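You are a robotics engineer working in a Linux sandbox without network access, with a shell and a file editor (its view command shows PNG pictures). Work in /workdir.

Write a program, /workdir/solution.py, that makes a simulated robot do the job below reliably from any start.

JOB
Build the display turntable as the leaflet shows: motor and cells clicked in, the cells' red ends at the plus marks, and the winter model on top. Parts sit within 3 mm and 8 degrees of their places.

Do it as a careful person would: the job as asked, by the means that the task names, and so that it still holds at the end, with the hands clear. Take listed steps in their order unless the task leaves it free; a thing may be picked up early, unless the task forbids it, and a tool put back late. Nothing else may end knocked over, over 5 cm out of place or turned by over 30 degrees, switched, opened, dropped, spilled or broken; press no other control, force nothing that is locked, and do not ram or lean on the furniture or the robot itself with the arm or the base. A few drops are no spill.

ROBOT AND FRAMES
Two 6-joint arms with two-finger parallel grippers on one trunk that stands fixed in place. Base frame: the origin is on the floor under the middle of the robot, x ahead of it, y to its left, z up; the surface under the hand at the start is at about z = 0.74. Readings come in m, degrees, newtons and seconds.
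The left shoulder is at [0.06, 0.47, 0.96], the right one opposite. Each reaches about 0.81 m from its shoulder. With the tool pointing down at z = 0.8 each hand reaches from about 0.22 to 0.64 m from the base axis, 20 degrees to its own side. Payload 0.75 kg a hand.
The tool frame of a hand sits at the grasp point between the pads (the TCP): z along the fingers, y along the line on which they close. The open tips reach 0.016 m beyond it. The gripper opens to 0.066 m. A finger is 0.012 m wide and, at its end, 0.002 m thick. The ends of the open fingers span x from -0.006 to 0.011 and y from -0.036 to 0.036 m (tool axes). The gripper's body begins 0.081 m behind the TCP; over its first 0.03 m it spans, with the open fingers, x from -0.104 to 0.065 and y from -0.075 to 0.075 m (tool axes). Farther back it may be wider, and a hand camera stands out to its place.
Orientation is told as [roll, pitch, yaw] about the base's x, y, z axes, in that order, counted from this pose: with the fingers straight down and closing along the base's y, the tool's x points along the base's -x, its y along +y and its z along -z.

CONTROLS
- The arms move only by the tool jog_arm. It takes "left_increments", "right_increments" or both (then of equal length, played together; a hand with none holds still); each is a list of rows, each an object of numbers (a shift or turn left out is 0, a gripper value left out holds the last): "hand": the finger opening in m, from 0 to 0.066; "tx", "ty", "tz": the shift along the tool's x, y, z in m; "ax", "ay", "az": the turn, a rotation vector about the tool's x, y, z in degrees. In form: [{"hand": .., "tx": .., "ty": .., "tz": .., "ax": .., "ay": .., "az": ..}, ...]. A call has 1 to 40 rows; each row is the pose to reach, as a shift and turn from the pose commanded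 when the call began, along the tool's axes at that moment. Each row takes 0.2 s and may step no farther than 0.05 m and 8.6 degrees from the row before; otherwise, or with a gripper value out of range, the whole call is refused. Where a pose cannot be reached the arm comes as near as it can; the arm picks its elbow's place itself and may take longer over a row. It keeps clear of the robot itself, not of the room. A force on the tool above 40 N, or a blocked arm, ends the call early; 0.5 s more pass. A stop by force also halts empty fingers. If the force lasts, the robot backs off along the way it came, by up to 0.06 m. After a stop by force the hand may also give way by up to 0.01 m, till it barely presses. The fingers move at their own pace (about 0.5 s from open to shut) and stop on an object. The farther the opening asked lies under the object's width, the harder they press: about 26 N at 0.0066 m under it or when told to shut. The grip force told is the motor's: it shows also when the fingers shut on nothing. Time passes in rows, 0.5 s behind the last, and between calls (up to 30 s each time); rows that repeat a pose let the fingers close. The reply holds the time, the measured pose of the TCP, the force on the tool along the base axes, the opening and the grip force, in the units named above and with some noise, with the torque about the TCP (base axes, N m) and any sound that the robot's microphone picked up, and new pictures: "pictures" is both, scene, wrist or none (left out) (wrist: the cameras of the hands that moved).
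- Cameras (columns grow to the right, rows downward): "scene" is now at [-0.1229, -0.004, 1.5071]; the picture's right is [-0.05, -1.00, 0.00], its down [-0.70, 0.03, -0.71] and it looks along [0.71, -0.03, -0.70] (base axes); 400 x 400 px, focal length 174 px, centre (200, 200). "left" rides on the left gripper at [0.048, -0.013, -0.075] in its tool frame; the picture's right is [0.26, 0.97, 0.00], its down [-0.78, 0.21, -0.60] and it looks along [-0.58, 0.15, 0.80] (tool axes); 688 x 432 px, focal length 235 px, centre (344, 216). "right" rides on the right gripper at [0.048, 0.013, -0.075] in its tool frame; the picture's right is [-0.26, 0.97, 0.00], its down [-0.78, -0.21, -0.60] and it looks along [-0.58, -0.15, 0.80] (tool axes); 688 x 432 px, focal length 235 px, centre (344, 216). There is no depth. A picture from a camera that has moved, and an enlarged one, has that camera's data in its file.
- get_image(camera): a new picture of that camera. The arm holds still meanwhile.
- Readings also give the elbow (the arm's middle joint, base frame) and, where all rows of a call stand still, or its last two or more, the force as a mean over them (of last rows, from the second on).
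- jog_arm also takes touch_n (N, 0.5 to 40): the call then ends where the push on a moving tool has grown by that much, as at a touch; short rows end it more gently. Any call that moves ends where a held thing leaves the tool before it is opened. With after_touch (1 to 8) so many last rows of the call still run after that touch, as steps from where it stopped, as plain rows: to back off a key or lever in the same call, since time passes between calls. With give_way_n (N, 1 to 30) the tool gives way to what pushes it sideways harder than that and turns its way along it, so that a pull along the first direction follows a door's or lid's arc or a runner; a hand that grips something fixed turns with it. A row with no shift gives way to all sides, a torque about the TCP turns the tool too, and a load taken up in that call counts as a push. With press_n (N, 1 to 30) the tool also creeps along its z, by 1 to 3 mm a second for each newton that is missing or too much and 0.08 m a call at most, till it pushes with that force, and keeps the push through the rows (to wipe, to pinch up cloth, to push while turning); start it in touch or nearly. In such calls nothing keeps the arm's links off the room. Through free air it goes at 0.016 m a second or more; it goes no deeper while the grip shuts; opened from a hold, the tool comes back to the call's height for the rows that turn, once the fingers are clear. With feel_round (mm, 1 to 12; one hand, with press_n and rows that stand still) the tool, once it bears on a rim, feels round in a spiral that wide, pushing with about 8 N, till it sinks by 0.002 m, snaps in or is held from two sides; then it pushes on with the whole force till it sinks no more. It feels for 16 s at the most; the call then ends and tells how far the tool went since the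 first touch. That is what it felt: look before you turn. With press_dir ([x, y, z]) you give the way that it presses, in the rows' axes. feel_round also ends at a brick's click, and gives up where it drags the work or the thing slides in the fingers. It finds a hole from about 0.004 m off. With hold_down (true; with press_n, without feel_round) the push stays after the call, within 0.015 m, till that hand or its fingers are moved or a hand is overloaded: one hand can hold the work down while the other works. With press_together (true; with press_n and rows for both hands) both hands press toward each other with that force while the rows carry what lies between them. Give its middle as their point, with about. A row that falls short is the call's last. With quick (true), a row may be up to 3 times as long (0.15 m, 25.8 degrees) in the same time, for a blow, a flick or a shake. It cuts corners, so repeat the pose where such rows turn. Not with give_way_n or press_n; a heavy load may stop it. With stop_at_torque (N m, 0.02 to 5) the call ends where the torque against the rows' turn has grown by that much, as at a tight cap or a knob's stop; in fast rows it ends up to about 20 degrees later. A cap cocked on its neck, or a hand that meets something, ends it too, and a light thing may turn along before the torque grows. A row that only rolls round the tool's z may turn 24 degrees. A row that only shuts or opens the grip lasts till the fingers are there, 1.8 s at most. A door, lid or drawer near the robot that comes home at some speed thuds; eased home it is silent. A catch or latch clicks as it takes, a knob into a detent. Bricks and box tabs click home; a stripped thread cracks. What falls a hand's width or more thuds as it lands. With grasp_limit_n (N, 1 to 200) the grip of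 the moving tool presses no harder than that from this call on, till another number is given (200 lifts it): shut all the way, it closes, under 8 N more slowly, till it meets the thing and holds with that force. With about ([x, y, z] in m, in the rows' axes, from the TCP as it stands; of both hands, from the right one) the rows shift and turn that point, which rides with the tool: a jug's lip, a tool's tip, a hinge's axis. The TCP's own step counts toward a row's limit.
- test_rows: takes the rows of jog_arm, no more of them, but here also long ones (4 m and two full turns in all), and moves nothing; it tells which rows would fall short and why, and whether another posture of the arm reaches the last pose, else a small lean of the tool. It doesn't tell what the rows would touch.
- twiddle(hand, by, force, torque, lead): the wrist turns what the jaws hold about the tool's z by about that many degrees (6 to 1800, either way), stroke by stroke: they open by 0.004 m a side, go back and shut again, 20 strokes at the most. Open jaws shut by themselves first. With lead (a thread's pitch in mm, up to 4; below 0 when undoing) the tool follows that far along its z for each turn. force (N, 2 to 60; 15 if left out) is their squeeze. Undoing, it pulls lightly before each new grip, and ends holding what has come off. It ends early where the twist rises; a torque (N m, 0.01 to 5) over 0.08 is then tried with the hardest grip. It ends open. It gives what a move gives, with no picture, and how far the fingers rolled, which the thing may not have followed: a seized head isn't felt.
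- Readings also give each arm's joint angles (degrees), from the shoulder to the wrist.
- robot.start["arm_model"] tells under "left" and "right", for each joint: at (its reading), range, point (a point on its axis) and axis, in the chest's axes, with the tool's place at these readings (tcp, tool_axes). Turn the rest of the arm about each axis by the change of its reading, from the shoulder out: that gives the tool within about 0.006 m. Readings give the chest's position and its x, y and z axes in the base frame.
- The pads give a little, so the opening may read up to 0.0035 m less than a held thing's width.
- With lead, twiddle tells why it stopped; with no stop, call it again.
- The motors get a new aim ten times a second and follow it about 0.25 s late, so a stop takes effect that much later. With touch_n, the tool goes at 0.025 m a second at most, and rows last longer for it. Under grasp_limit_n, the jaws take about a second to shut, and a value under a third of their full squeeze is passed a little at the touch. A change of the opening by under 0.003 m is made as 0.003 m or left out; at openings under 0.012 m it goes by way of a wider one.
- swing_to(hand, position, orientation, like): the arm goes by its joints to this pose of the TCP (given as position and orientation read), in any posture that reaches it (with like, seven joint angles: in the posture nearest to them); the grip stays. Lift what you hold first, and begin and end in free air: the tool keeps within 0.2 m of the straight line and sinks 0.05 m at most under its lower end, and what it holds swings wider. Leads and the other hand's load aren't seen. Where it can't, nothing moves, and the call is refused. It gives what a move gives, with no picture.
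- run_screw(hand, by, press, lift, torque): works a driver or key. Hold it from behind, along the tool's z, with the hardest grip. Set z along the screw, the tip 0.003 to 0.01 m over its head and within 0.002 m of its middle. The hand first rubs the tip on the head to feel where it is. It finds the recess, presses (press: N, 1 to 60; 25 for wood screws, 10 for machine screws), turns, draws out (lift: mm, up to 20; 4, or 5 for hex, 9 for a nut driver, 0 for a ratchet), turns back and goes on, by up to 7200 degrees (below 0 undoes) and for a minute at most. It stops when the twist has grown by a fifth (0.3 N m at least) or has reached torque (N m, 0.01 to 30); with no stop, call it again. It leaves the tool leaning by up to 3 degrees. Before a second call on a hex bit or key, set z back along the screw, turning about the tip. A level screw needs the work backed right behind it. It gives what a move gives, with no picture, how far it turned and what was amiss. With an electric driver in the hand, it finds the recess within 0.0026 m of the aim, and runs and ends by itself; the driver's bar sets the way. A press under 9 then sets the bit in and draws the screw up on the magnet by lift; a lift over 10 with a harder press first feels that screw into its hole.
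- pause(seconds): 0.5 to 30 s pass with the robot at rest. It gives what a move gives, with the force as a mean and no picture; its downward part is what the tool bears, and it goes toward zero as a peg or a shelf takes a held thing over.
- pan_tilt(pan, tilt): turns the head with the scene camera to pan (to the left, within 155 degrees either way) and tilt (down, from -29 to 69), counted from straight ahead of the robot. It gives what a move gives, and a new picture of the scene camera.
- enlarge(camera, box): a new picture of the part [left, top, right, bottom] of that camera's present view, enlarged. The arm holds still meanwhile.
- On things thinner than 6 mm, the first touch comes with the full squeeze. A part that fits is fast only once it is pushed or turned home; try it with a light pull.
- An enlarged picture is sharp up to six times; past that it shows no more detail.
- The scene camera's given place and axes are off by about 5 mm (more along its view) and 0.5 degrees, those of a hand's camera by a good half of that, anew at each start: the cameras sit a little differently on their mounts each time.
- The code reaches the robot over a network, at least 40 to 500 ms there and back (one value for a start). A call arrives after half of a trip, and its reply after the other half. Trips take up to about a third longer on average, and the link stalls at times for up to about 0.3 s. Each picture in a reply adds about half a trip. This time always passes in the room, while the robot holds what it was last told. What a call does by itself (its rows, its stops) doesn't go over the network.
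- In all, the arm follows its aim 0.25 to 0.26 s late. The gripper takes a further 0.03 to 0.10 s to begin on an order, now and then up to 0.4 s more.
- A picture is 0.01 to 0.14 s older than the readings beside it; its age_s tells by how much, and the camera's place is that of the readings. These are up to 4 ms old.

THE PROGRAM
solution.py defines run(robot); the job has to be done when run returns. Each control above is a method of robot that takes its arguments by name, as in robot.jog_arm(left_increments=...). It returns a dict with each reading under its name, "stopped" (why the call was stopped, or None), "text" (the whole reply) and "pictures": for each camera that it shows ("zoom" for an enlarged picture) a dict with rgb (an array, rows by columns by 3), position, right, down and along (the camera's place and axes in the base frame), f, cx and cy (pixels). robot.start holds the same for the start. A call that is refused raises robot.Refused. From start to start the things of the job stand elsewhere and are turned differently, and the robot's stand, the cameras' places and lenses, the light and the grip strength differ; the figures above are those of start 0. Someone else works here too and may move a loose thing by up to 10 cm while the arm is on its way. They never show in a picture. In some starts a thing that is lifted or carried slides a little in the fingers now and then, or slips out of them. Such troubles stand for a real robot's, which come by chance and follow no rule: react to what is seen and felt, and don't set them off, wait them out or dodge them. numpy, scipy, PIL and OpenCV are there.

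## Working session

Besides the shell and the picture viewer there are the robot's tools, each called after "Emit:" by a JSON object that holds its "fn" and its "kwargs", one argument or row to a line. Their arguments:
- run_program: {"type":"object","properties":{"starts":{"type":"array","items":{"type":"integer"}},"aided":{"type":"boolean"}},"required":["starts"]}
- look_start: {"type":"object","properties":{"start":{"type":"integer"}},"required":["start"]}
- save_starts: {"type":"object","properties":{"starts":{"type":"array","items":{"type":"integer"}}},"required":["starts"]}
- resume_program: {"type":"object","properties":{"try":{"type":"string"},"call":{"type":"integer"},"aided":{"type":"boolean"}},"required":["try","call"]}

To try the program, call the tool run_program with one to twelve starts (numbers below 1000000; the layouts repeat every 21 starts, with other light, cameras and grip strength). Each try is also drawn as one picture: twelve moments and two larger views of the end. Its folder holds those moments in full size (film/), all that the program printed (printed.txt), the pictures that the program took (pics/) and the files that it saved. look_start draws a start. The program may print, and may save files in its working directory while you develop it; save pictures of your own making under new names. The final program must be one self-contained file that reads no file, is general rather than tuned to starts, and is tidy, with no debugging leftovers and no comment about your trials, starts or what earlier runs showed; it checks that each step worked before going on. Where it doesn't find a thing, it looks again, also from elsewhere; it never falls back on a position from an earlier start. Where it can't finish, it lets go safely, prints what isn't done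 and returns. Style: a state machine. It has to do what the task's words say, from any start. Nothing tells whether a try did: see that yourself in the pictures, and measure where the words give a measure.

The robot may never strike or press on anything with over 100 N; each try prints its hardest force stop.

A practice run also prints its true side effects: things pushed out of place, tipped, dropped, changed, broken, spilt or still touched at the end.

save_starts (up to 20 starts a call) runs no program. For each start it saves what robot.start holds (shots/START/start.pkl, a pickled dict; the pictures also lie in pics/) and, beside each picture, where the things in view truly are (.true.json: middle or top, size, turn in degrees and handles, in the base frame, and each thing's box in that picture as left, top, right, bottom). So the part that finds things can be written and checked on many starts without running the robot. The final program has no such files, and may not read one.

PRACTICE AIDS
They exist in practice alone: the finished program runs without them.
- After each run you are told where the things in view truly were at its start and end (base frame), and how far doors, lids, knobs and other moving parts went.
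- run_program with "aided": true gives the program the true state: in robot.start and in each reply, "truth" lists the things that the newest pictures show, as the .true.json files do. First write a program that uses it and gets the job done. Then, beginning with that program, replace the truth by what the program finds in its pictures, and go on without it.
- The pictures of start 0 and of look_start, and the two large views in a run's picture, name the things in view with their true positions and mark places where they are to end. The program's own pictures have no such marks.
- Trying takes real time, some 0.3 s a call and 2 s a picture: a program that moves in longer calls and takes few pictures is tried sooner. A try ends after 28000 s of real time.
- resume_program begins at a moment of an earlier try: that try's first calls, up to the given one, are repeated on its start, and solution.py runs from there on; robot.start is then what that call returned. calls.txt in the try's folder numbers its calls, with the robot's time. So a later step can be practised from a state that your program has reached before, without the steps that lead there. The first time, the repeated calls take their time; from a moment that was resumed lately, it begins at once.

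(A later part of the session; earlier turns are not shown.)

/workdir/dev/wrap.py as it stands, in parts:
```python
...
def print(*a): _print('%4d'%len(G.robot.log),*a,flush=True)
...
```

```bash
cd /workdir; cat src/g_plan.py; cat dev/wrap.py dev/dbg.py dev/mk.sh
```

```text
# ---------------------------------------------------------------- planning

def hand_cloud(gap):
    """Points on the outside of the hand in the grip frame; those of its body lie a little beyond it."""
    points = []
    for back in (0, 3, 6, 10, 15, 21, 28, 36, 45, 60, 76):
        low, high = -5 - .355 * back, 5 + min(.2 * back, 11)
        for x, share in zip(np.linspace(low, high, 5 + back // 6), np.linspace(0, 1, 5 + back // 6)):
            points += [(x, side * (gap / MM / 2 + y), -back) for side in (1, -1)
                       for y in (.1 * back, 1.5 + (.28 + .17 * share) * back)]
    for (low, high), half, back in (((-38, 22), 62, 70), ((25, 72), 36, 72), ((-110, 64), 77, 88)):
        points += [(x, y, -back) for x in np.linspace(low, high, 8) for y in np.linspace(-half, half, 9)]
    return np.array(points) * MM


class Relief:
    """The heights of what stands on the table, widened by several margins (in millimetres)."""

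    def __init__(self, things, clutter, table):
        self.tops = np.maximum(heights([thing.body for thing in things], table, CORNER, EXTENT)[0], clutter)
        self.widened = {margin: table + cv2.dilate(self.tops, disc(margin)) for margin in (1, 3, 6)}
        self.widened[18] = table + cv2.dilate(self.tops, np.ones((37, 37)))

    @staticmethod
    def at(layer, points):
        columns, rows = np.clip(np.round((points[:, :2] - CORNER) * (1, -1) / MM).astype(int), 0, np.array(EXTENT) - 1).T
        return layer[rows, columns]

    def room(self, points, margin):
        """How far the lowest of the points is above what lies under it."""
        return (points[:, 2] - self.at(self.widened[margin], points)).min()

    def tightness(self, points):
        return next((cost for margin, cost in ((6, 0), (3, 1.5), (1, 5)) if self.room(points, margin) > .5 * MM), np.inf)

    def spots(self, xs, ys):
        """Places on a grid, and the distance from each to the nearest thing."""
        places = np.array([(x, y, 0) for x in xs for y in ys])
        return places, self.at(cv2.distanceTransform((self.tops < 2 * MM).astype(np.uint8), cv2.DIST_L2, 5), places) * MM


def easiest(arm, poses, gap, relief, offset=0., limit=np.inf):
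    """Of these poses of the hand the one that the arm takes with the most ease and room: its cost and index."""
    cloud, best = hand_cloud(gap), (limit, None)
    for stretch, index in sorted((arm.stretch(pose), index) for index, pose in enumerate(poses)):
        pose, cost = poses[index], max(stretch - .55, 0) / .025 + max(.3 - stretch, 0) / .025
        if stretch > .593 or cost >= best[0]:
            continue
        cost += relief.tightness(carry(pose, cloud) + offset)
        joints = arm.solve(pose) if cost < best[0] else None
        if joints is not None and arm.solve(shifted(pose, Z * .05), joints) is not None:
            spare = np.minimum(joints - arm.limits[:, 0], arm.limits[:, 1] - joints)
            cost += abs(joints[5]) / 5 + np.maximum(1 - spare / (10 * DEG), 0).sum() * 2
            if cost < best[0]:
                best = cost, index
    return best if best[1] is not None else (np.inf, None)


@dataclass
class Plan:
    """How one arm takes a thing to one of its targets."""
    cost: float
    arm: Arm
    grip: Grip
    pick: np.ndarray


def plan_move(arms, thing, targets, seating, before, after, offset=0.):
    """The cheapest plan, or None; the reliefs show what is round the thing before and after the move."""
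    best = None
    for grip, arm in itertools.product(thing.kind.grips, arms):
        limit = (best.cost if best else np.inf) - grip.cost
        if limit <= 0:
            break
        if seating and not (grip.hold.fits_seat and abs(grip.pitch) <= 24):
            continue
        picks = [thing.pose @ twin @ grip.pose for twin in grip.twins]
        pick_cost, index = easiest(arm, picks, grip.hold.opening, before, offset, limit)
        if index is None:
            continue
        release = (grip.hold.width + 7) * MM
        place_cost, place = easiest(arm, [target @ grip.pose for target in targets], release, after, 0., limit - pick_cost)
        if place is not None:
            best = Plan(grip.cost + pick_cost + place_cost, arm, grip, picks[index])
    return best
import time,os,traceback
NAMES={'green cell':CELL,'orange roller':ROLLER,'small motor':MOTOR,'small gear':SMALL_GEAR,'large gear':LARGE_GEAR,'turntable platter':PLATTER,'turntable base':BASE,'mounted winter model':MODEL}
class G: n=0; robot=None; b=None; verbose=False; last=None
_print=print
def print(*a): _print('%4d'%len(G.robot.log),*a,flush=True)
def saveview(view,bodies,tag):
    G.n+=1; n='%03d_%d_%s'%(G.n,len(G.robot.log),tag.replace(' ',''))
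    cv2.imwrite('o%s.jpg'%n,overlay(view,bodies)[...,::-1],[cv2.IMWRITE_JPEG_QUALITY,85])
    pickle.dump((cv2.imencode('.png',view.image.clip(0,255).astype(np.uint8))[1],view.f,view.centre,view.pose,[p for _,p in bodies],[p for _,p in view.screens],G.gap),open('v%s.pkl'%n,'wb'))
def wrap(cls,name):
    def deco(f):
        orig=getattr(cls,name); setattr(cls,name,lambda *a,**k:f(orig,*a,**k))
    return deco
@wrap(Arm,'look')
def _(o,s,*a,**k):
    G.last=o(s,*a,**k); G.gap=s.gap; return G.last
@wrap(Arm,'take')
def _(o,s,r):
    o(s,r)
    if r.get('heard') and G.robot: print('      HEARD',r['heard'])
@wrap(Kind,'fit')
def _(o,s,*a,**k):
    r=o(s,*a,**k); G.fits.append(r); return r
@wrap(Model,'fit')
def _(o,s,*a,**k):
    r=o(s,*a,**k); G.fits.append(r); return r
G.fits=[]
def scores(): return ' '.join('%.2f'%f.score for f in G.fits[-8:])
@wrap(Calibration,'update')
def _(o,s,arm,view,sg):
    d=difference(sg.pose,s.base); r=o(s,arm,view,sg); print('    base',arm.side,'%.2f'%sg.score,sg.count,d6(d),'surprise %.1f'%s.surprise)
    if sg.score<.8 or not r: saveview(view,[(BASE.shape,sg.pose)],'base')
    return r
@wrap(Builder,'sight_base')
def _(o,s,arm):
    try: return o(s,arm)
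    except Trouble: saveview(G.last,[(BASE.shape,s.calibration.base)],'nobase'); raise
@wrap(Builder,'sight_loose')
def _(o,s,arm,thing,radius):
    G.fits=[]; p=thing.pose
    try: p=o(s,arm,thing,radius); return p
    finally:
        if thing.kind is not BASE: print('    loose',thing.kind.name,scores(),d6(difference(p,thing.pose)),'z %.1f'%((p[2,3]-s.table)*1e3)); saveview(G.last,[(thing.kind.shape,p)],'loose'+thing.kind.name)
@wrap(Builder,'sight_held')
def _(o,s,arm):
    G.fits=[]; h=arm.held; k=s.job.thing.kind
    try: o(s,arm)
    finally: print('    held',k.name,scores(),d6(difference(arm.held,h)),'gap %.1f'%(arm.gap*1e3)); saveview(G.last,[(k.shape,arm.held)],'held'+k.name)
@wrap(Builder,'sits')
def _(o,s,arm,step,base):
    G.fits=[]; r=o(s,arm,step,base); f=max(G.fits,key=lambda f:f.score); print('    sits',step.kind.name,r,scores(),d6(difference(inverse(base)@f.pose,step.seat))); saveview(G.last,[(step.kind.shape,f.pose)],'sits'+step.kind.name); return r
@wrap(Arm,'sink')
def _(o,s,goal,*a,**k):
    n=len(G.robot.log); tr=[]; nd=s.nudge
    def nudge(*x,**y): nd(*x,**y); tr.append('%.1f,%.1f,%.1f'%tuple(s.miss(goal)[3:]*1e3))
    s.nudge=nudge
    try: return o(s,goal,*a,**k)
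    finally: del s.nudge; print('    sink',d6(s.miss(goal)),'F',s.force,'|',' '.join(tr) if 'free' in k else len(tr))
@wrap(Arm,'press')
def _(o,s,f):
    z=s.pose[2,3]
    try: o(s,f)
    finally: print('    press',f,'dz %.1f'%((s.pose[2,3]-z)*1e3),'F',s.force)
def state(name):
    @wrap(Builder,name)
    def _(o,s):
        G.b=s; j=s.job
        print(name.upper(),'t=%d/%d'%(max(a.reply['time_s'] for a in s.arms),time.time()-G.t0),*(() if name!='fetch' else (j.thing.kind.name,j.plan.arm.side,'seat' if j.step else 'spot %s'%j.spot,'cost %.1f pitch %d'%(j.plan.cost,j.plan.grip.pitch),show(j.thing.pose))))
        if name in ('choose','fetch'): dump(s)
        r=o(s)
        if name=='survey': print('   ',' '.join('%s %.2f'%(t.kind.name,t.score) for t in s.loose))
        if name=='calibrate': print('   ',s.calibration.state[[0,1,2,3,4,5,12,13,14,15,16,17]]/DEG,'table %.1f'%(s.table*1e3),s.correction*1e3)
        return r
for _n in ('survey','calibrate','choose','fetch','set_down','seat','check','inspect','recover','give_up'): state(_n)
@wrap(Survey,'clutter')
def _(o,s):
    c=o(s); G.n+=1; im=overlay(s.view,[t.body for t in s.things+[s.base] if t],g=1)
    for lo,col in ((.005,(0,0,255)),(.02,(255,0,255))):
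        m=(c>lo).astype(np.uint8); im[(cv2.dilate(m,np.ones((2,2)))-m)>0]=col
    n='%03d_%d_survey'%(G.n,len(G.robot.log)); cv2.imwrite('o%s.jpg'%n,np.rot90(im)[...,::-1]); v=s.view
    pickle.dump((cv2.imencode('.png',v.image.clip(0,255).astype(np.uint8))[1],v.f,v.centre,v.pose,[],[],0),open('v%s.pkl'%n,'wb')); return c
KINDS=list(NAMES.values())
def dump(s):
    arm=lambda a:{k:getattr(a,k) for k in ('mount','nominal_mount','offsets','grip_in_camera','gains','slack','aim')}
    c=s.calibration
    pickle.dump(dict(arms=[arm(a) for a in s.arms],cal=(c.state,c.covariance,c.mounts),correction=s.correction,loose=[(KINDS.index(t.kind),t.pose) for t in s.loose],clutter=cv2.imencode('.png',(s.clutter*1e4).astype(np.uint16))[1],done=[STEPS.index(x) for x in s.done],inspected=s.inspected),open('state%d.pkl'%len(G.robot.log),'wb'))
def restore(s,d):
    for a,x in zip(s.arms,d['arms']): a.__dict__.update(x)
    c=s.calibration; c.state,c.covariance,c.mounts=d['cal']; s.correction=d['correction']; s.calibrated=True
    s.loose=[Thing(KINDS[k],p) for k,p in d['loose']]; s.clutter=cv2.imdecode(d['clutter'],-1).astype(np.float32)/1e4; s.done=[STEPS[i] for i in d['done']]; s.inspected=d['inspected']
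_run=run
def run(robot):
    G.robot=robot=Logged(robot); G.t0=time.time()
    try: _run(robot)
    except Exception: _print(traceback.format_exc())
    finally: robot.save(); print('END troubles',G.b.troubles,'done',len(G.b.done),'real %d'%(time.time()-G.t0))

# ---- development only
import pickle
np.set_printoptions(suppress=True, linewidth=200, precision=2)
def show(p): return '[%s | %s]' % (' '.join('%.1f' % v for v in p[:3,3]*1e3), ' '.join('%.1f' % v for v in np.degrees(turn_vector(p[:3,:3]))))
def d6(d): return 'mm[%s] deg[%s]' % (' '.join('%.2f' % v for v in d[3:]*1e3), ' '.join('%.1f' % v for v in np.degrees(d[:3])))
def overlay(view, bodies, sc=1., g=.7, screens=False):
    im = np.clip(255*(np.clip(view.image,0,255)/255.)**g,0,255).astype(np.uint8); im = cv2.resize(im, None, fx=sc, fy=sc, interpolation=cv2.INTER_CUBIC)
    for b,(shape,pose) in enumerate(bodies):
        o = Outline(Drawing(view, [x for i,x in enumerate(bodies) if i!=b]), shape, pose, True, 4.)
        for u,s in zip(o.pixels,o.signed): cv2.circle(im, tuple(np.round(((u+.5)*sc-.5)*8).astype(int)), 6, ((0,255,0) if b%2==0 else (255,255,0)) if s else (0,200,255), -1, cv2.LINE_AA, 3)
    if screens:
        m = cv2.resize((Drawing(view, []).paint==PAINT['hidden']).astype(np.uint8), im.shape[1::-1], interpolation=cv2.INTER_NEAREST)
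        im[(cv2.dilate(m,np.ones((2,2)))-m)>0]=(255,0,255)
    return im
def tile(name, ims, cols=3):
    h=max(i.shape[0] for i in ims); w=max(i.shape[1] for i in ims); rows=-(-len(ims)//cols)
    A=np.zeros((h*rows,w*cols,3),np.uint8)
    for k,i in enumerate(ims): A[k//cols*h:k//cols*h+i.shape[0],k%cols*w:k%cols*w+i.shape[1]]=i
    cv2.imwrite(name,A[...,::-1])
class Logged:
    def __init__(s,robot): s.robot=robot; s.start=robot.start; s.Refused=robot.Refused; s.log=[]
    def __getattr__(s,name):
        def call(**k):
            r=getattr(s.robot,name)(**k); s.log.append((name,k,{a:b for a,b in r.items() if a!='pictures'})); return r
        return call
    def save(s): pickle.dump(s.log,open('log.pkl','wb'))
STD=None
def news(a):
    return [l for l in a.reply['text'].split('\n') if l.strip() and not l.startswith(('left','right','chest','head','time_s')) or 'sound' in l or 'click' in l]
cd /workdir; cat src/*.py dev/dbg.py dev/wrap.py "$@" > solution.py; python3 -c "exec(open('/workdir/solution.py').read())"
```

```bash
cd /workdir; cat src/h_builder.py
```

```text
# ---------------------------------------------------------------- the state machine

class State(enum.Enum):
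    SURVEY, CALIBRATE, CHOOSE, FETCH, SET_DOWN, SEAT, CHECK, INSPECT, RECOVER, GIVE_UP, DONE = range(11)


@dataclass
class Job:
    """A thing to be taken to its step's seat or, without a step, to a spot on the table."""
    thing: Thing
    plan: Plan
    step: Step = None
    spot: np.ndarray = None
    gripped: bool = False


def spot_poses(thing, spot):
    """The ways in which a thing may be set down at a spot; the base keeps its direction."""
    yaws = [heading(thing.pose[:3, 0])] if thing.kind is BASE else np.radians(range(0, 360, 15))
    return [flat(*spot, yaw) @ thing.kind.stances[0] for yaw in yaws]


class Builder:
    def __init__(self, robot):
        self.robot = robot
        self.left, self.right = self.arms = [Arm(robot, side) for side in ('left', 'right')]
        self.calibration = Calibration(self.arms, .74)
        self.correction, self.calibrated = np.zeros(3), False
        self.loose, self.clutter, self.doubted = [], 0., []
        self.done, self.inspected, self.job, self.troubles = [], False, None, 0

    def run(self):
        state = State.SURVEY
        while state is not State.DONE:
            try:
                state = getattr(self, state.name.lower())()
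            except (Trouble, self.robot.Refused) as trouble:
                print(f'{state.name.lower()}: {trouble}')
                self.troubles += 1
                state = State.DONE if state is State.GIVE_UP else State.RECOVER if self.troubles < 25 else State.GIVE_UP

    # What is known

    @property
    def table(self):
        return self.calibration.table

    def seated(self, base=None):
        base = self.calibration.base if base is None else base
        return [Thing(step.kind, base @ step.seat) for step in self.done]

    def relief(self, without=()):
        things = self.loose + self.seated() + [Thing(BASE, self.calibration.base)]
        return Relief([thing for thing in things if thing not in without and thing.kind not in without], self.clutter, self.table)

    def carried(self, arm):
        job = self.job
        return [Thing(job.thing.kind, arm.pose @ arm.held)] if job and job.gripped and job.plan.arm is arm else []

    # Moving about

    def park(self, arm):
        pose = frame((.28, .5 * arm.sign, 1.03), TOOL_DOWN)
        if arm.aim is None and arm.pose[2, 3] > .93:
            arm.swing(arm.solve(pose))
        elif norm(arm.pose[:3, 3] - pose[:3, 3]) > .04:
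            self.cross(arm, pose)

    def travel(self, arm, pose, gap=None):
        self.park(self.right if arm is self.left else self.left)
        self.cross(arm, pose, gap)

    def cross(self, arm, pose, gap=None):
        """Up, across over everything on the way, and down to the pose."""
        relief, cloud = self.relief(without=[thing.kind for thing in self.carried(arm) if thing.kind is BASE]), hand_cloud(OPEN)
        for thing in self.carried(arm):
            corners = carry(arm.held, thing.kind.shape.corners)
            cloud = np.r_[cloud, corners, (corners + arm.held[:3, 3]) / 2]
        way = [arm.camera(joints) @ arm.grip_in_camera for joints in [arm.joints] + arm.line(pose)]
        level = min(max(each[2, 3] - relief.room(carry(each, cloud), 18) for each in way) + .018, self.table + .17)
        arm.rise(level)
        above = next((shifted(pose, Z * step) for step in np.arange(level - pose[2, 3], 4 * MM, -5 * MM)
                      if arm.solve(shifted(pose, Z * step)) is not None), None)
        if above is not None:
            arm.move(above, gap)
        arm.move(pose, gap, .03 if above is None else .01)

    def viewpoint(self, arm, target, swing, back, height):
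        """A pose from which the hand's camera sees the target, or None."""
        outward = unit((target - arm.shoulder) * (1, 1, 0))
        back = max(back, (target - arm.shoulder) @ outward - .64)
        swing = np.clip(swing, -50, 50) if back > .09 else swing
        relief, cloud = self.relief(), hand_cloud(OPEN)
        for lean in range(0, 33, 4):
            facing = turn(np.cross(outward, Z) * lean * DEG) @ turn(Z * (heading(outward) + swing * DEG)) @ TOOL_DOWN
            pose = frame(target + Z * height - outward * back, facing)
            if arm.stretch(pose) < .585 and arm.solve(pose) is not None and relief.room(carry(pose, cloud), 18) > .015:
                return pose
        return None

    # Looking with the hands

    def sight_base(self, arm):
        """Fits the base in the hand's view, feeds the calibration, and gives its pose as this hand sees it."""
        view, base = arm.look(), self.calibration.base
        for radius, yaws in ((.012, (0,)), (.045, range(-24, 25, 6))):
            backdrop = Drawing(view, [thing.body for thing in self.seated() * (radius < .02) + self.carried(arm)])
            pose = search(backdrop, BASE.shape, [base @ twist for twist in turns(Z, yaws)], radius).pose
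            for _ in range(2):
                backdrop = Drawing(view, [thing.body for thing in self.seated(pose) + self.carried(arm)])
                sighting = fit(backdrop, BASE.shape, pose, pose, spread(5, 15))
                pose = sighting.pose
            if sighting.score > .7 and sighting.count > 100:
                break
        else:
            raise Trouble('the base is not where it was')
        if not self.calibration.update(arm, view, sighting):
            self.calibration.base_moved(pose)
            self.calibration.update(arm, view, sighting)
        return arm.camera(arm.joints) @ inverse(view.pose) @ pose

    def look_round_base(self, arm):
        for swing, back, height in ((0, .06, .11), (80, .03, .1), (-80, .03, .1), (160, 0, .11), (0, .14, .09)):
            pose = self.viewpoint(arm, self.calibration.base[:3, 3], swing, back, height)
            if pose is not None:
                self.travel(arm, pose, OPEN)
                self.sight_base(arm)

    def sight_fingers(self, arm):
        """Finds the fingers' ends in the hand's own view, and with them how its camera is mounted."""
        for yaw in (0, -50, 50):
            self.travel(arm, frame((.3, .35 * arm.sign, .96), turn(Z * yaw * DEG) @ TOOL_DOWN), OPEN)
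            view, shape = arm.look(), fingertips_shape(arm.gap)
            view.screens = []
            backdrop, expected = Drawing(view, []), view.pose @ arm.grip_in_camera
            start = search(backdrop, shape, [expected], .012, level=False).pose
            sighting = fit(backdrop, shape, start, expected, spread(.1, 3), reaches=(8, 6, 4, 3, 2.5))
            if sighting.score > .7:
                arm.grip_in_camera = inverse(view.pose) @ sighting.pose
                arm.mount = TIPS @ inverse(arm.grip_in_camera)
                return
        raise Trouble(f'the {arm.side} fingers are not seen')

    def close_view(self, arm, thing, margin):
        """A view enlarged on a thing, so far that it and a margin round it just fit."""
        distance = norm(thing.middle - arm.camera(arm.joints)[:3, 3])
        view = arm.look(thing.middle, np.clip(.85 * distance / (thing.kind.radius + margin), 1, 3))
        return view

    def sight_loose(self, arm, thing, radius):
        """The pose of a thing that is expected within the radius of where it was seen."""
        kind, view = thing.kind, self.close_view(arm, thing, radius + .01)
        if kind is BASE:
            return self.sight_base(arm)
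        backdrop = Drawing(view, [(BASE.shape, self.calibration.base)] + [other.body for other in self.seated()])
        swings = (0,) if kind.axis is Z else range(-36, 37, 12) if radius > .01 else (0,)
        sighting = kind.locate(backdrop, [nudged(thing.pose, np.r_[Z * swing * DEG, 0, 0, 0]) for swing in swings], radius)
        if sighting.score < kind.plain:
            ground = thing.pose[:3, 3] * (1, 1, 0) + Z * self.ground(thing.pose)
            sighting = max(sighting, kind.recognise(backdrop, ground, radius), key=lambda each: each.score)
        if sighting.score < .55:
            self.doubted.append((kind, thing.pose[:3, 3]))
            raise Trouble(f'the {kind.name} is not where it was seen')
        return sighting.pose

    def ground(self, pose):
        return self.table + FLOOR * (apart(pose, self.calibration.base) < BASE.radius - .008)

    def sight_held(self, arm):
        """Measures how the part sits between the fingers, where it can only slide along the pads or turn on them."""
        thing = self.carried(arm)[0]
        view = self.close_view(arm, thing, .02)
        view.pose = inverse(arm.grip_in_camera)
        backdrop, best = Drawing(view, []), None
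        for slide, tip in ((0, 0), (4, 0), (-4, 0), (0, 12), (0, -12), (8, 0), (-8, 0), (0, 24), (0, -24)):
            start = shifted(frame(rotation=turn(Y * tip * DEG)) @ arm.held, X * slide * MM)
            sighting = thing.kind.fit(backdrop, start, spread([.3, 5, .3], [3, .1, 2]))
            best = sighting if best is None or sighting.score > best.score + .05 else best
            if best.score > thing.kind.plain:
                break
        if best.score < .5:
            raise Trouble(f'the {thing.kind.name} is not seen in the hand')
        arm.held = best.pose

    def check_grip(self, arm):
        if abs(arm.gap / MM - (self.job.plan.grip.hold.width - 1.3)) > 3.5 + 4 * (self.job.thing.kind is MODEL):
            raise Trouble(f'the {self.job.thing.kind.name} is not in the fingers')

    def sits(self, arm, step, base):
        """Whether the hand's camera sees the step's part in its place."""
        kind, thing = step.kind, Thing(step.kind, base @ step.seat)
        view = self.close_view(arm, thing, .02)
        others = [(BASE.shape, base)] + [(each.kind.shape, base @ each.seat) for each in self.done if each is not step]
        sighting = kind.fit(Drawing(view, others), thing.pose, spread(4, 3))
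        miss = difference(inverse(base) @ sighting.pose, step.seat)
        twist = miss[:3] if kind.axis is None else np.cross(miss[:3], step.seat[:3, :3] @ kind.axis)
        return sighting.score > .55 and norm(miss[3:]) < 3 * MM and norm(twist) < 8 * DEG

    def let_go(self, arm):
        job = self.job
        arm.load = 0.
        arm.relax()
        arm.grip(min(OPEN, max(arm.gap + 8 * MM, 16 * MM)))
        job.gripped, arm.held = False, np.eye(4)
        arm.rise(arm.pose[2, 3] + .045)

    # The states

    def survey(self):
        for arm in self.arms:
            self.park(arm)
        survey = Survey(mosaic(self.robot, self.table, self.correction), self.table, self.done, self.doubted)
        covered = any(step.kind is PLATTER for step in self.done)
        self.loose, self.clutter = [thing for thing in survey.things if not (covered and thing.kind is PLATTER)], survey.clutter()
        if not covered and survey.base is None:
            raise Trouble('the base is not found')
        if not self.calibrated:
            self.calibration.base_moved(survey.base.pose)
            return State.CALIBRATE
        if not covered and (apart(survey.base.pose, self.calibration.base) > .015 or
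                            norm(difference(survey.base.pose, self.calibration.base)[:3]) > 8 * DEG):
            self.calibration.base_moved(survey.base.pose)
        return State.CHOOSE

    def calibrate(self):
        surveyed = self.calibration.base
        for arm in self.arms:
            self.sight_fingers(arm)
        self.calibration = Calibration(self.arms, self.table)
        self.calibration.base_moved(surveyed)
        for arm in self.arms[::-1]:
            self.look_round_base(arm)
        shift = difference(self.calibration.base, surveyed)[3:]
        self.correction, self.calibrated = self.correction + shift, True
        self.loose = [Thing(thing.kind, shifted(thing.pose, shift)) for thing in self.loose]
        self.clutter = ndimage.shift(self.clutter, (-shift[1] / MM, shift[0] / MM), order=0, mode='nearest')
        return State.CHOOSE

    def choose(self):
        step = next((step for step in STEPS if step not in self.done), None)
        if step is None:
            return State.DONE
        if step.kind is PLATTER and not self.inspected:
            return State.INSPECT
        self.job = self.base_job() if step.kind is not MODEL and self.awkwardness(self.calibration.base[:3, 3]) > .035 else None
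        self.job = self.job or self.step_job(step)
        return State.FETCH

    def awkwardness(self, places):
        """How far a base there stands beyond where both arms work on it with upright hands."""
        return np.maximum(*(norm((places - arm.shoulder)[..., :2]) - reach for arm, reach in zip(self.arms, (.505, .575))))

    def base_job(self):
        """Brings the base within easy reach, after clearing its new place of small parts."""
        base = Thing(BASE, self.calibration.base)
        small = [thing for thing in self.loose if thing.kind.radius < .04]
        places, room = self.relief(without=small + [BASE]).spots(np.arange(.28, .46, .005), np.arange(-.08, .16, .005))
        in_way = np.array([norm((places - thing.middle)[:, :2]) < BASE.radius + thing.kind.radius + .014 for thing in small])
        cost = np.maximum(self.awkwardness(places), 0) + .012 * in_way.sum(0) + .1 * np.maximum(BASE.radius + .03 - room, 0)
        best = np.argmin(np.where(room > BASE.radius + .008, cost, np.inf))
        if room[best] <= BASE.radius + .008 or self.awkwardness(places[best]) > self.awkwardness(base.pose[:3, 3]) - .02:
            return None
        spot = places[best] + Z * self.table
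        for thing, blocks in zip(small, in_way):
            if blocks[best]:
                return self.staging_job(thing, self.arms, keep_clear=spot)
        relief = self.relief(without=[BASE])
        plan = plan_move(self.arms, base, spot_poses(base, spot), False, relief, relief)
        return plan and Job(base, plan, spot=spot)

    def step_job(self, step):
        """Seats the handiest part of the step's kind, or first brings it where that can be done."""
        things = [thing for thing in self.loose if thing.kind is step.kind]
        if not things:
            raise Trouble(f'no {step.kind.name} is found')
        seats, jobs = [self.calibration.base @ seat for seat in step.seats], []
        for thing in things:
            relief = self.relief(without=[thing])
            plan = plan_move(self.arms, thing, seats, True, relief, relief)
            jobs += [Job(thing, plan, step)] if plan else []
        if jobs:
            return min(jobs, key=lambda job: job.plan.cost)
        return self.staging_job(min(things, key=lambda thing: norm(thing.middle - self.left.shoulder)), self.arms)

    def free_spots(self, thing, keep_clear=None):
        """Free spots on the table, first those that are near the thing and handy for the arm that is to seat it."""
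        places, room = self.relief(without=[thing]).spots(np.arange(.26, .6, .01), np.arange(-.5, .5, .01))
        if keep_clear is not None:
            room = np.minimum(room, norm((places - keep_clear)[:, :2]) - BASE.radius)
        reach = norm((places - (self.left if thing.kind.radius < .04 else self.right).shoulder)[:, :2])
        cost = 4 * np.maximum(np.abs(reach - .43) - .1, 0) + norm((places - thing.middle)[:, :2]) + \
            3 * np.maximum(thing.kind.radius + .04 - room, 0)
        cost[room < thing.kind.radius + .018] = np.inf
        while np.isfinite(cost.min()):
            place = places[cost.argmin()]
            yield place + Z * self.table
            cost[norm(places - place) < .035] = np.inf

    def staging_job(self, thing, arms, keep_clear=None):
        relief = self.relief(without=[thing])
        for spot in itertools.islice(self.free_spots(thing, keep_clear), 25):
            plan = plan_move(arms, thing, spot_poses(thing, spot), False, relief, relief)
            if plan:
                return Job(thing, plan, spot=spot)
        raise Trouble(f'the {thing.kind.name} cannot be taken where it lies')

    def targets(self, base):
        job = self.job
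        return [base @ seat for seat in job.step.seats] if job.step else spot_poses(job.thing, job.spot)

    def fetch(self):
        job = self.job
        arm, thing, kind = job.plan.arm, job.thing, job.thing.kind
        relief, surveyed = self.relief(without=[kind if kind is BASE else thing]), thing.pose
        clearance = carry(thing.pose, kind.shape.corners)[:, 2].max() - job.plan.pick[2, 3] + 9 * MM
        self.travel(arm, shifted(job.plan.pick, Z * (clearance + .03)), OPEN)
        thing.pose = self.sight_loose(arm, thing, .025)
        offset = (surveyed - thing.pose)[:3, 3] * (1, 1, 0) * (apart(surveyed, thing.pose) < .012)
        plan = plan_move([arm], thing, self.targets(self.calibration.base), job.step is not None, relief, relief, offset)
        if plan is None:
            return State.CHOOSE
        job.plan, grip = plan, inverse(thing.pose) @ plan.pick
        if norm(difference(plan.pick, arm.pose)[:3]) > 20 * DEG:
            self.travel(arm, shifted(plan.pick, Z * (clearance + .03)))
            thing.pose = self.sight_loose(arm, thing, .012)
        for _ in range(3):
            arm.settle(shifted(thing.pose @ grip, Z * clearance), 1.5 * MM, 3 * MM)
            before, seen = thing.pose, self.sight_loose(arm, thing, .006)
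            thing.pose = seen if kind.axis is not Z else frame(seen[:3, 3], turn(between(before[:3, 2], seen[:3, 2])) @ before[:3, :3])
            if apart(before, seen) < 3 * MM:
                break
        pick = thing.pose @ grip
        arm.grip(plan.grip.hold.opening)
        arm.sink(pick, -8 * MM, step=6 * MM)
        if arm.sink(pick, firmness=2) > 3.5 * MM:
            raise Trouble(f'the fingers do not get down round the {kind.name}')
        arm.settle(pick, 1 * MM, 1.8 * MM)
        arm.grip(0.)
        self.check_grip(arm)
        arm.held = inverse(arm.pose) @ thing.pose @ grip @ inverse(plan.grip.pose)
        arm.held[1, 3] = inverse(plan.grip.pose)[1, 3]
        job.gripped, arm.load = True, kind.weight
        self.loose = [other for other in self.loose if other is not thing]
        arm.rise(arm.pose[2, 3] + .015)
        self.check_grip(arm)
        return State.SEAT if job.step else State.SET_DOWN

    def handiest(self, arm, targets):
        """The target to which the hand brings the part most easily, as it holds it now."""
        relief = self.relief(without=[BASE] if self.job.thing.kind is BASE else [])
        poses = [target @ inverse(arm.held) for target in targets]
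        upright = np.argsort([pose[2, 2] for pose in poses])
        _, index = easiest(arm, [poses[index] for index in upright], arm.gap + 8 * MM, relief)
        if index is None:
            raise Trouble(f'the {self.job.thing.kind.name} cannot be put in place as it is held')
        return upright[index]

    def set_down(self):
        job = self.job
        arm, kind, targets = job.plan.arm, job.thing.kind, spot_poses(job.thing, job.spot)
        goal = targets[self.handiest(arm, targets)]
        self.travel(arm, shifted(goal, Z * .018) @ inverse(arm.held))
        self.check_grip(arm)
        arm.settle(shifted(goal, Z * .012), 2 * MM, 4 * MM)
        arm.load = 0.
        if arm.sink(goal, 6 * MM, firmness=1) > 8 * MM:
            raise Trouble(f'something is under the {kind.name}')
        self.let_go(arm)
        if kind is BASE:
            self.calibration.base_moved(goal)
            for each in (arm, self.left if arm is self.right else self.right):
                self.look_round_base(each)
        else:
            self.loose.append(Thing(kind, goal))
        return State.CHOOSE

    def line_up(self, arm, step, seat, base):
        """Hovers over the seat till the part in the hand and the base, seen together, agree; gives the base's pose."""
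        for _ in range(4):
            self.check_grip(arm)
            self.sight_held(arm)
            base = base if step.kind in (PLATTER, MODEL) else self.sight_base(arm)
            hover = shifted(base @ seat, Z * (step.kind.entry + 7 * MM))
            miss = arm.miss(hover)
            if norm(miss[3:5]) < 2 * MM and abs(miss[5]) < 6 * MM and norm(miss[:3]) < 3 * DEG:
                break
            arm.settle(hover, 1 * MM)
        return base

    def push_home(self, arm, step, goal):
        """Presses harder and harder till the part clicks; gives the height left."""
        for force in step.forces:
            if not arm.clicked:
                arm.press(force)
        arm.relax()
        return arm.miss(goal)[5]

    def seat(self):
        arm, step = self.job.plan.arm, self.job.step
        kind, base = step.kind, self.calibration.base
        seat = step.seats[self.handiest(arm, self.targets(base))]
        self.travel(arm, shifted(base @ seat, Z * (kind.entry + .012)) @ inverse(arm.held))
        for attempt in range(14):
            base = self.line_up(arm, step, seat, base)
            aside = .9 * MM * max(attempt - 1, 0) ** .5 * turn(Z * attempt * 137.5 * DEG) @ X
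            goal, arm.clicked = shifted(base @ seat, aside), False
            height = arm.sink(goal, 4 * MM, 2, free=kind.entry + 1.5 * MM)
            if step.forces and height < kind.entry - 3 * MM:
                height = self.push_home(arm, step, goal)
            if height < 3 * MM:
                self.let_go(arm)
                self.done.append(step)
                return State.CHECK
            arm.rise(arm.pose[2, 3] + kind.entry + 8 * MM - height)
        raise Trouble(f'the {kind.name} does not go into its place')

    def check(self):
        arm, step = self.job.plan.arm, self.job.step
        arm.grip(OPEN)
        base = self.calibration.base if step.kind in (PLATTER, MODEL) else self.sight_base(arm)
        if not self.sits(arm, step, base):
            self.done.remove(step)
            raise Trouble(f'the {step.kind.name} does not sit in its place')
        return State.CHOOSE

    def inspect(self):
        """Looks at all that is in the base before the platter covers it."""
        unseen = list(self.done)
        for swing in (0, 90, -90, 160):
            pose = self.viewpoint(self.right, self.calibration.base[:3, 3], swing, .01, .085)
            if unseen and pose is not None:
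                self.travel(self.right, pose, OPEN)
                base = self.sight_base(self.right)
                unseen = [step for step in unseen if not self.sits(self.right, step, base)]
        self.done = [step for step in self.done if step not in unseen]
        if unseen:
            raise Trouble('not in place: ' + ', '.join(step.kind.name for step in unseen))
        self.inspected = True
        return State.CHOOSE

    def recover(self):
        """Puts down what is still in the hand, then looks at the table anew."""
        job = self.job
        if job:
            arm = job.plan.arm
            arm.wait()
            if job.gripped and arm.gap > 3 * MM and job.step:
                job.step, job.thing.pose = None, arm.pose @ arm.held
                job.spot = next(self.free_spots(job.thing), None)
                if job.spot is not None:
                    return State.SET_DOWN
            self.let_go(arm)
            self.job = None
        return State.SURVEY

    def give_up(self):
        print('Not done:', ', '.join(step.kind.name for step in STEPS if step not in self.done))
        if self.job:
            self.let_go(self.job.plan.arm)
        return State.DONE


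def run(robot):
    builder = Builder(robot)
    builder.run()
    for arm in builder.arms:
        builder.park(arm)
```

```bash
cd /workdir/runs/017_start4; ls | head -30; ls | wc -l; wc printed.txt; awk '$1>=1230 && $1<=1460' printed.txt | cut -c1-260 | head -120
```

```text
calls.txt
film
film.png
log.pkl
o001_11_survey.jpg
o002_39_loosesmallgear.jpg
o003_41_loosesmallgear.jpg
o004_101_survey.jpg
o005_167_loosecell.jpg
o006_169_loosecell.jpg
o007_189_heldcell.jpg
o008_195_heldcell.jpg
o009_226_sitscell.jpg
o010_230_loosecell.jpg
o011_234_loosecell.jpg
o012_259_survey.jpg
o013_261_loosecell.jpg
o014_267_loosecell.jpg
o015_282_heldcell.jpg
o016_285_heldcell.jpg
o017_310_sitscell.jpg
o018_314_loosemotor.jpg
o019_320_loosemotor.jpg
o020_324_loosemotor.jpg
o021_337_heldmotor.jpg
o022_361_sitsmotor.jpg
o023_375_survey.jpg
o024_377_loosemotor.jpg
o025_379_loosemotor.jpg
o026_393_heldmotor.jpg
319
  446  5256 34200 printed.txt
1236     sink mm[-0.01 -1.55 0.10] deg[-0.3 0.4 0.4] F [-3.9  7.5 18.1] | -1.5,-0.3,13.2 -0.5,-2.5,13.1 -1.4,-1.0,13.3 0.7,-1.0,13.1 -0.3,-0.2,12.9 0.6,-1.5,12.1 -0.2,-1.0,11.1 -0.3,-1.0,11.1 -0.3,-1.1,11.0 -0.3,-1.0,10.9 -0.4,-1.0,10.9 -0.5,-1.0,10.8 -0.5,-1.
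1239 CHECK t=1548/1834
1241     base left 0.86 485 mm[-0.22 -1.12 0.01] deg[0.0 -0.1 0.6] surprise 3.8
1242     sits roller True 0.76 mm[-0.76 -0.39 0.87] deg[1.9 1.1 -0.0]
1242 CHOOSE t=1550/1836
1242 FETCH t=1550/1837 roller left spot [0.51 0.18 0.74] cost 12.8 pitch -32 [675.0 176.0 748.7 | 0.0 -0.0 15.6]
1245     loose roller 0.76 0.76 0.18 0.39 0.25 0.25 mm[4.94 2.87 0.02] deg[-0.0 0.0 3.0] z 8.6
1250     loose roller 0.40 0.76 0.61 0.75 0.25 0.32 mm[-1.19 0.03 1.32] deg[0.1 -0.2 -0.0] z 10.0
1253     sink mm[-1.60 -2.71 4.73] deg[-0.4 1.2 0.4] F [ 1.9 -0.5  1.4] | 2
1254     sink mm[-2.60 -2.58 0.23] deg[-0.2 1.2 0.2] F [ 0.8 -2.2  2.4] | 1
1262 SET_DOWN t=1578/1859
1273     sink mm[1.56 -1.93 0.64] deg[-1.0 -0.3 0.5] F [-4.6  3.9 10. ] | 7
1276 CHOOSE t=1599/1878
1276 FETCH t=1599/1878 roller left seat cost 1.6 pitch 0 [510.0 180.0 749.1 | 0.0 0.0 -45.0]
1278     loose roller 0.81 0.84 mm[3.31 -3.04 -0.01] deg[-0.0 -0.0 3.3] z 9.0
1281     loose roller 0.84 0.81 mm[0.01 0.05 0.01] deg[0.0 0.0 0.2] z 9.0
1285     sink mm[-3.56 -4.77 6.77] deg[-0.6 0.1 -0.2] F [-4.6  2.8  2.9] | 3
1287     sink mm[-4.72 -5.15 -1.50] deg[-0.5 0.4 -0.2] F [-4.9  3.6  2.8] | 2
1299 SEAT t=1628/1902
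1303     held roller 0.83 mm[0.15 0.09 -0.12] deg[-0.0 0.6 0.0] gap 16.7
1304     base left 0.96 565 mm[0.58 -0.30 0.29] deg[0.4 0.0 0.4] surprise 2.8
1315     held roller 0.82 mm[-0.03 0.02 0.04] deg[-0.0 -0.0 -0.1] gap 16.7
1316     base left 0.95 583 mm[-0.06 -0.11 0.05] deg[0.3 0.0 0.3] surprise 2.0
1324     sink mm[0.69 -0.36 -0.49] deg[-0.1 0.1 0.2] F [-5.6  9.3 13.2] | 0.7,-0.3,13.3 -0.1,-0.3,9.9 -1.8,-0.4,5.2 0.6,-0.2,2.5 0.1,0.2,-0.4 0.5,-0.4,-0.4 0.6,-0.2,-0.4 0.7,-0.4,-0.5
1327 CHECK t=1660/1948
1329     base left 0.93 516 mm[0.05 -0.52 0.26] deg[0.5 0.3 0.2] surprise 2.5
1330     sits roller True 0.83 mm[0.01 -0.30 1.22] deg[-0.2 -0.9 -0.0]
1330 CHOOSE t=1661/1950
1330 INSPECT t=1661/1950
1333     base right 0.92 659 mm[1.88 0.04 0.31] deg[-0.0 -0.1 0.4] surprise 2.0
1334     sits cell False 0.50 mm[0.10 -0.80 0.97] deg[0.2 -0.8 -0.8]
1335     sits cell True 0.85 mm[0.10 -0.55 0.68] deg[-0.2 -0.6 -0.5]
1336     sits motor True 0.79 mm[-0.23 0.32 0.15] deg[1.8 -1.7 0.9]
1337     sits large gear False 0.80 mm[0.61 -2.27 1.87] deg[-0.8 0.9 1.0]
1338     sits small gear True 0.83 mm[-0.22 0.32 0.45] deg[-7.4 -1.0 -0.4]
1339     sits roller True 0.91 mm[-0.11 -0.97 -0.08] deg[-0.3 0.5 0.1]
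1340     sits roller True 0.90 mm[-0.14 -0.90 0.11] deg[-0.8 -0.2 0.2]
1341     sits roller True 0.95 mm[0.38 -1.24 0.34] deg[5.3 -3.2 -0.2]
1343     base right 0.92 542 mm[-0.34 -0.49 -0.19] deg[-0.1 0.1 0.2] surprise 1.2
1344     sits cell True 0.79 mm[0.47 -0.05 1.61] deg[-1.0 -0.7 -0.7]
1345     sits large gear True 0.73 mm[1.29 -0.54 2.50] deg[-3.1 -3.1 -0.4]
1345 CHOOSE t=1679/1969
1345 FETCH t=1679/1969 platter right seat cost 5.2 pitch -24 [571.9 -262.2 739.7 | 0.2 0.6 -0.0]
1347     loose platter 0.56 1.00 mm[1.36 -1.15 1.82] deg[-0.1 -0.9 0.1] z 1.6
1349     loose platter 0.99 0.99 mm[0.18 -0.48 0.12] deg[0.1 -0.0 0.0] z 1.8
1356     loose platter 1.00 0.99 mm[-0.04 -0.03 0.12] deg[-0.0 -0.0 0.0] z 1.9
1363     sink mm[-1.49 -0.13 6.39] deg[-0.5 1.5 1.1] F [-4.3 -0.3  1.8] | 6
1370     sink mm[1.21 -0.20 36.56] deg[-0.4 1.1 0.8] F [-1.6 -0.2 -1.3] | 7
1370 fetch: the fingers do not get down round the platter
1370 RECOVER t=1718/1997
1374 SURVEY t=1723/2000
1384     platter 0.92 model 0.91
1384 CHOOSE t=1726/2012
1384 FETCH t=1726/2013 platter right seat cost 5.2 pitch -24 [571.8 -262.1 739.8 | 0.2 0.6 -0.0]
1386     loose platter 0.56 1.00 mm[1.51 -1.30 1.67] deg[-0.1 -0.9 -0.0] z 1.6
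1388     loose platter 1.00 1.00 mm[0.21 0.08 0.11] deg[0.1 0.0 0.0] z 1.7
1391     loose platter 0.99 1.00 mm[-0.14 -0.44 0.01] deg[-0.0 0.0 0.0] z 1.8
1399     sink mm[-1.98 0.95 4.64] deg[-0.8 1.5 1.2] F [-5.4 -1.7  2.7] | 7
1459     sink mm[-0.33 -0.05 31.49] deg[-0.1 0.8 0.7] F [-4.4 -0.8  0.9] | 60
1459 fetch: the fingers do not get down round the platter
1459 RECOVER t=1825/2073
```

```bash
cd /workdir/runs/017_start4; ls *.png film | head -40; cat ../../dev/aims.py; python3 -c "
import pickle
L=pickle.load(open('log.pkl','rb'))
for i in (60,61): print(L[i][0],str(L[i][1])[:300]); print(L[i][2].get('text'))
"
```

```text
film.png

film:
00_0s.png
01_99s.png
02_251s.png
03_472s.png
04_756s.png
05_1034s.png
06_1171s.png
07_1602s.png
08_1836s.png
09_1968s.png
10_2020s.png
11_2049s.png
exec(open('/workdir/dev/sv.py').read())
class R: pass
def replay(run,st):
    r=R(); r.start=pickle.load(open(f'/workdir/shots/{st%21}/start.pkl','rb')); A={s:Arm(r,s) for s in ('left','right')}; C={}; out=[]
    for i,(n,k,rep) in enumerate(pickle.load(open(glob.glob(f'/workdir/runs/{run}_start{st}/log.pkl')[0],'rb'))):
        if n=='swing_to':
            s=k['hand']; C[s]=read_pose({s+'_position':k['position'],s+'_orientation':k['orientation']},s); rows=0
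        elif n=='jog_arm':
            s='left' if 'left_increments' in k else 'right'; w=k[s+'_increments'][-1]; rows=len(k[s+'_increments'])
            C[s]=C[s]@frame([w.get(x,0) for x in('tx','ty','tz')],turn(np.radians([w.get(x,0) for x in('ax','ay','az')])))
        else: continue
        a=A[s]; a.take(rep)
        if rep['stopped']: C[s]=read_pose(rep,s)
        aim=a.unchain(C[s],a.joints); out.append((i+1,s,rows,a.joints,aim,rep))
    return out,A
if __name__=='__main__':
    out,A=replay(sys.argv[1],int(sys.argv[2])); rs=[tuple(map(int,x.split('-'))) for x in sys.argv[3:]]; last={}
    for i,s,rows,q,aim,rep in out:
        if any(a<=i<=b for a,b in rs) and s in last:
            f=lambda v:' '.join('%5.2f'%x for x in np.degrees(v))
            print(i,s[0],rows,'daim',f(aim-last[s][1]),'| dq',f(q-last[s][0]),'| lag',f(aim-q),'| F',rep[s+'_contact_force'],*(['q',np.round(np.degrees(q))] if any(i==a or i==a+1 for a,b in rs) else []))
        last[s]=q,aim
jog_arm {'right_increments': [{'tx': -0.00817688667647154, 'ty': 0.02721991968501558, 'tz': 0.01859558501951386, 'ax': -0.17239523153691627, 'ay': 0.07965033761513463, 'az': -2.612409642401533, 'hand': 0.066}, {'tx': -0.017699750885160015, 'ty': 0.05462620959308828, 'tz': 0.0275596573565815, 'ax': -0.330170
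time_s: 123.1
left_position: [0.2859, 0.4989, 1.0521]
left_orientation: [-0.7, -2.8, -1.2]
left_contact_force: [0.1, 0.1, -1.9]
left_wrist_torque: [-0.05, -0.1, 0.0]
left_finger_gap: 0.0207
left_gripper_force: 0.1
left_joint angles: [-8.3, -26.7, 0.0, 117.3, 1.2, 86.8, -9.6]
left_elbow: [-0.0208, 0.4579, 1.2549]
right_position: [0.4697, -0.0116, 0.8488]
right_orientation: [-2.6, -16.2, 48.6]
right_contact_force: [-5.3, -6.1, -1.0]
right_wrist_torque: [0.06, -0.11, 0.03]
right_finger_gap: 0.066
right_gripper_force: 0.0
right_joint angles: [49.1, 49.6, 0.0, 53.5, -3.2, 60.7, 2.0]
right_elbow: [0.235, -0.268, 1.109]
right joints allow a turn about the tool's z of: [170.0, -170.0]
chest position: [0.0001, 0.0001, 0.9599]
chest axes: [[1.0, 0.0, 0.0], [0.0, 1.0, 0.0], [0.0, 0.0, 1.0]]
head pan, tilt: [0.0, 48.0]
enlarge {'camera': 'right', 'box': [0.0, 0.0, 681.8617495280583, 428.14574970366453]}
1.01 times; it has an f, cx and cy of its own
```

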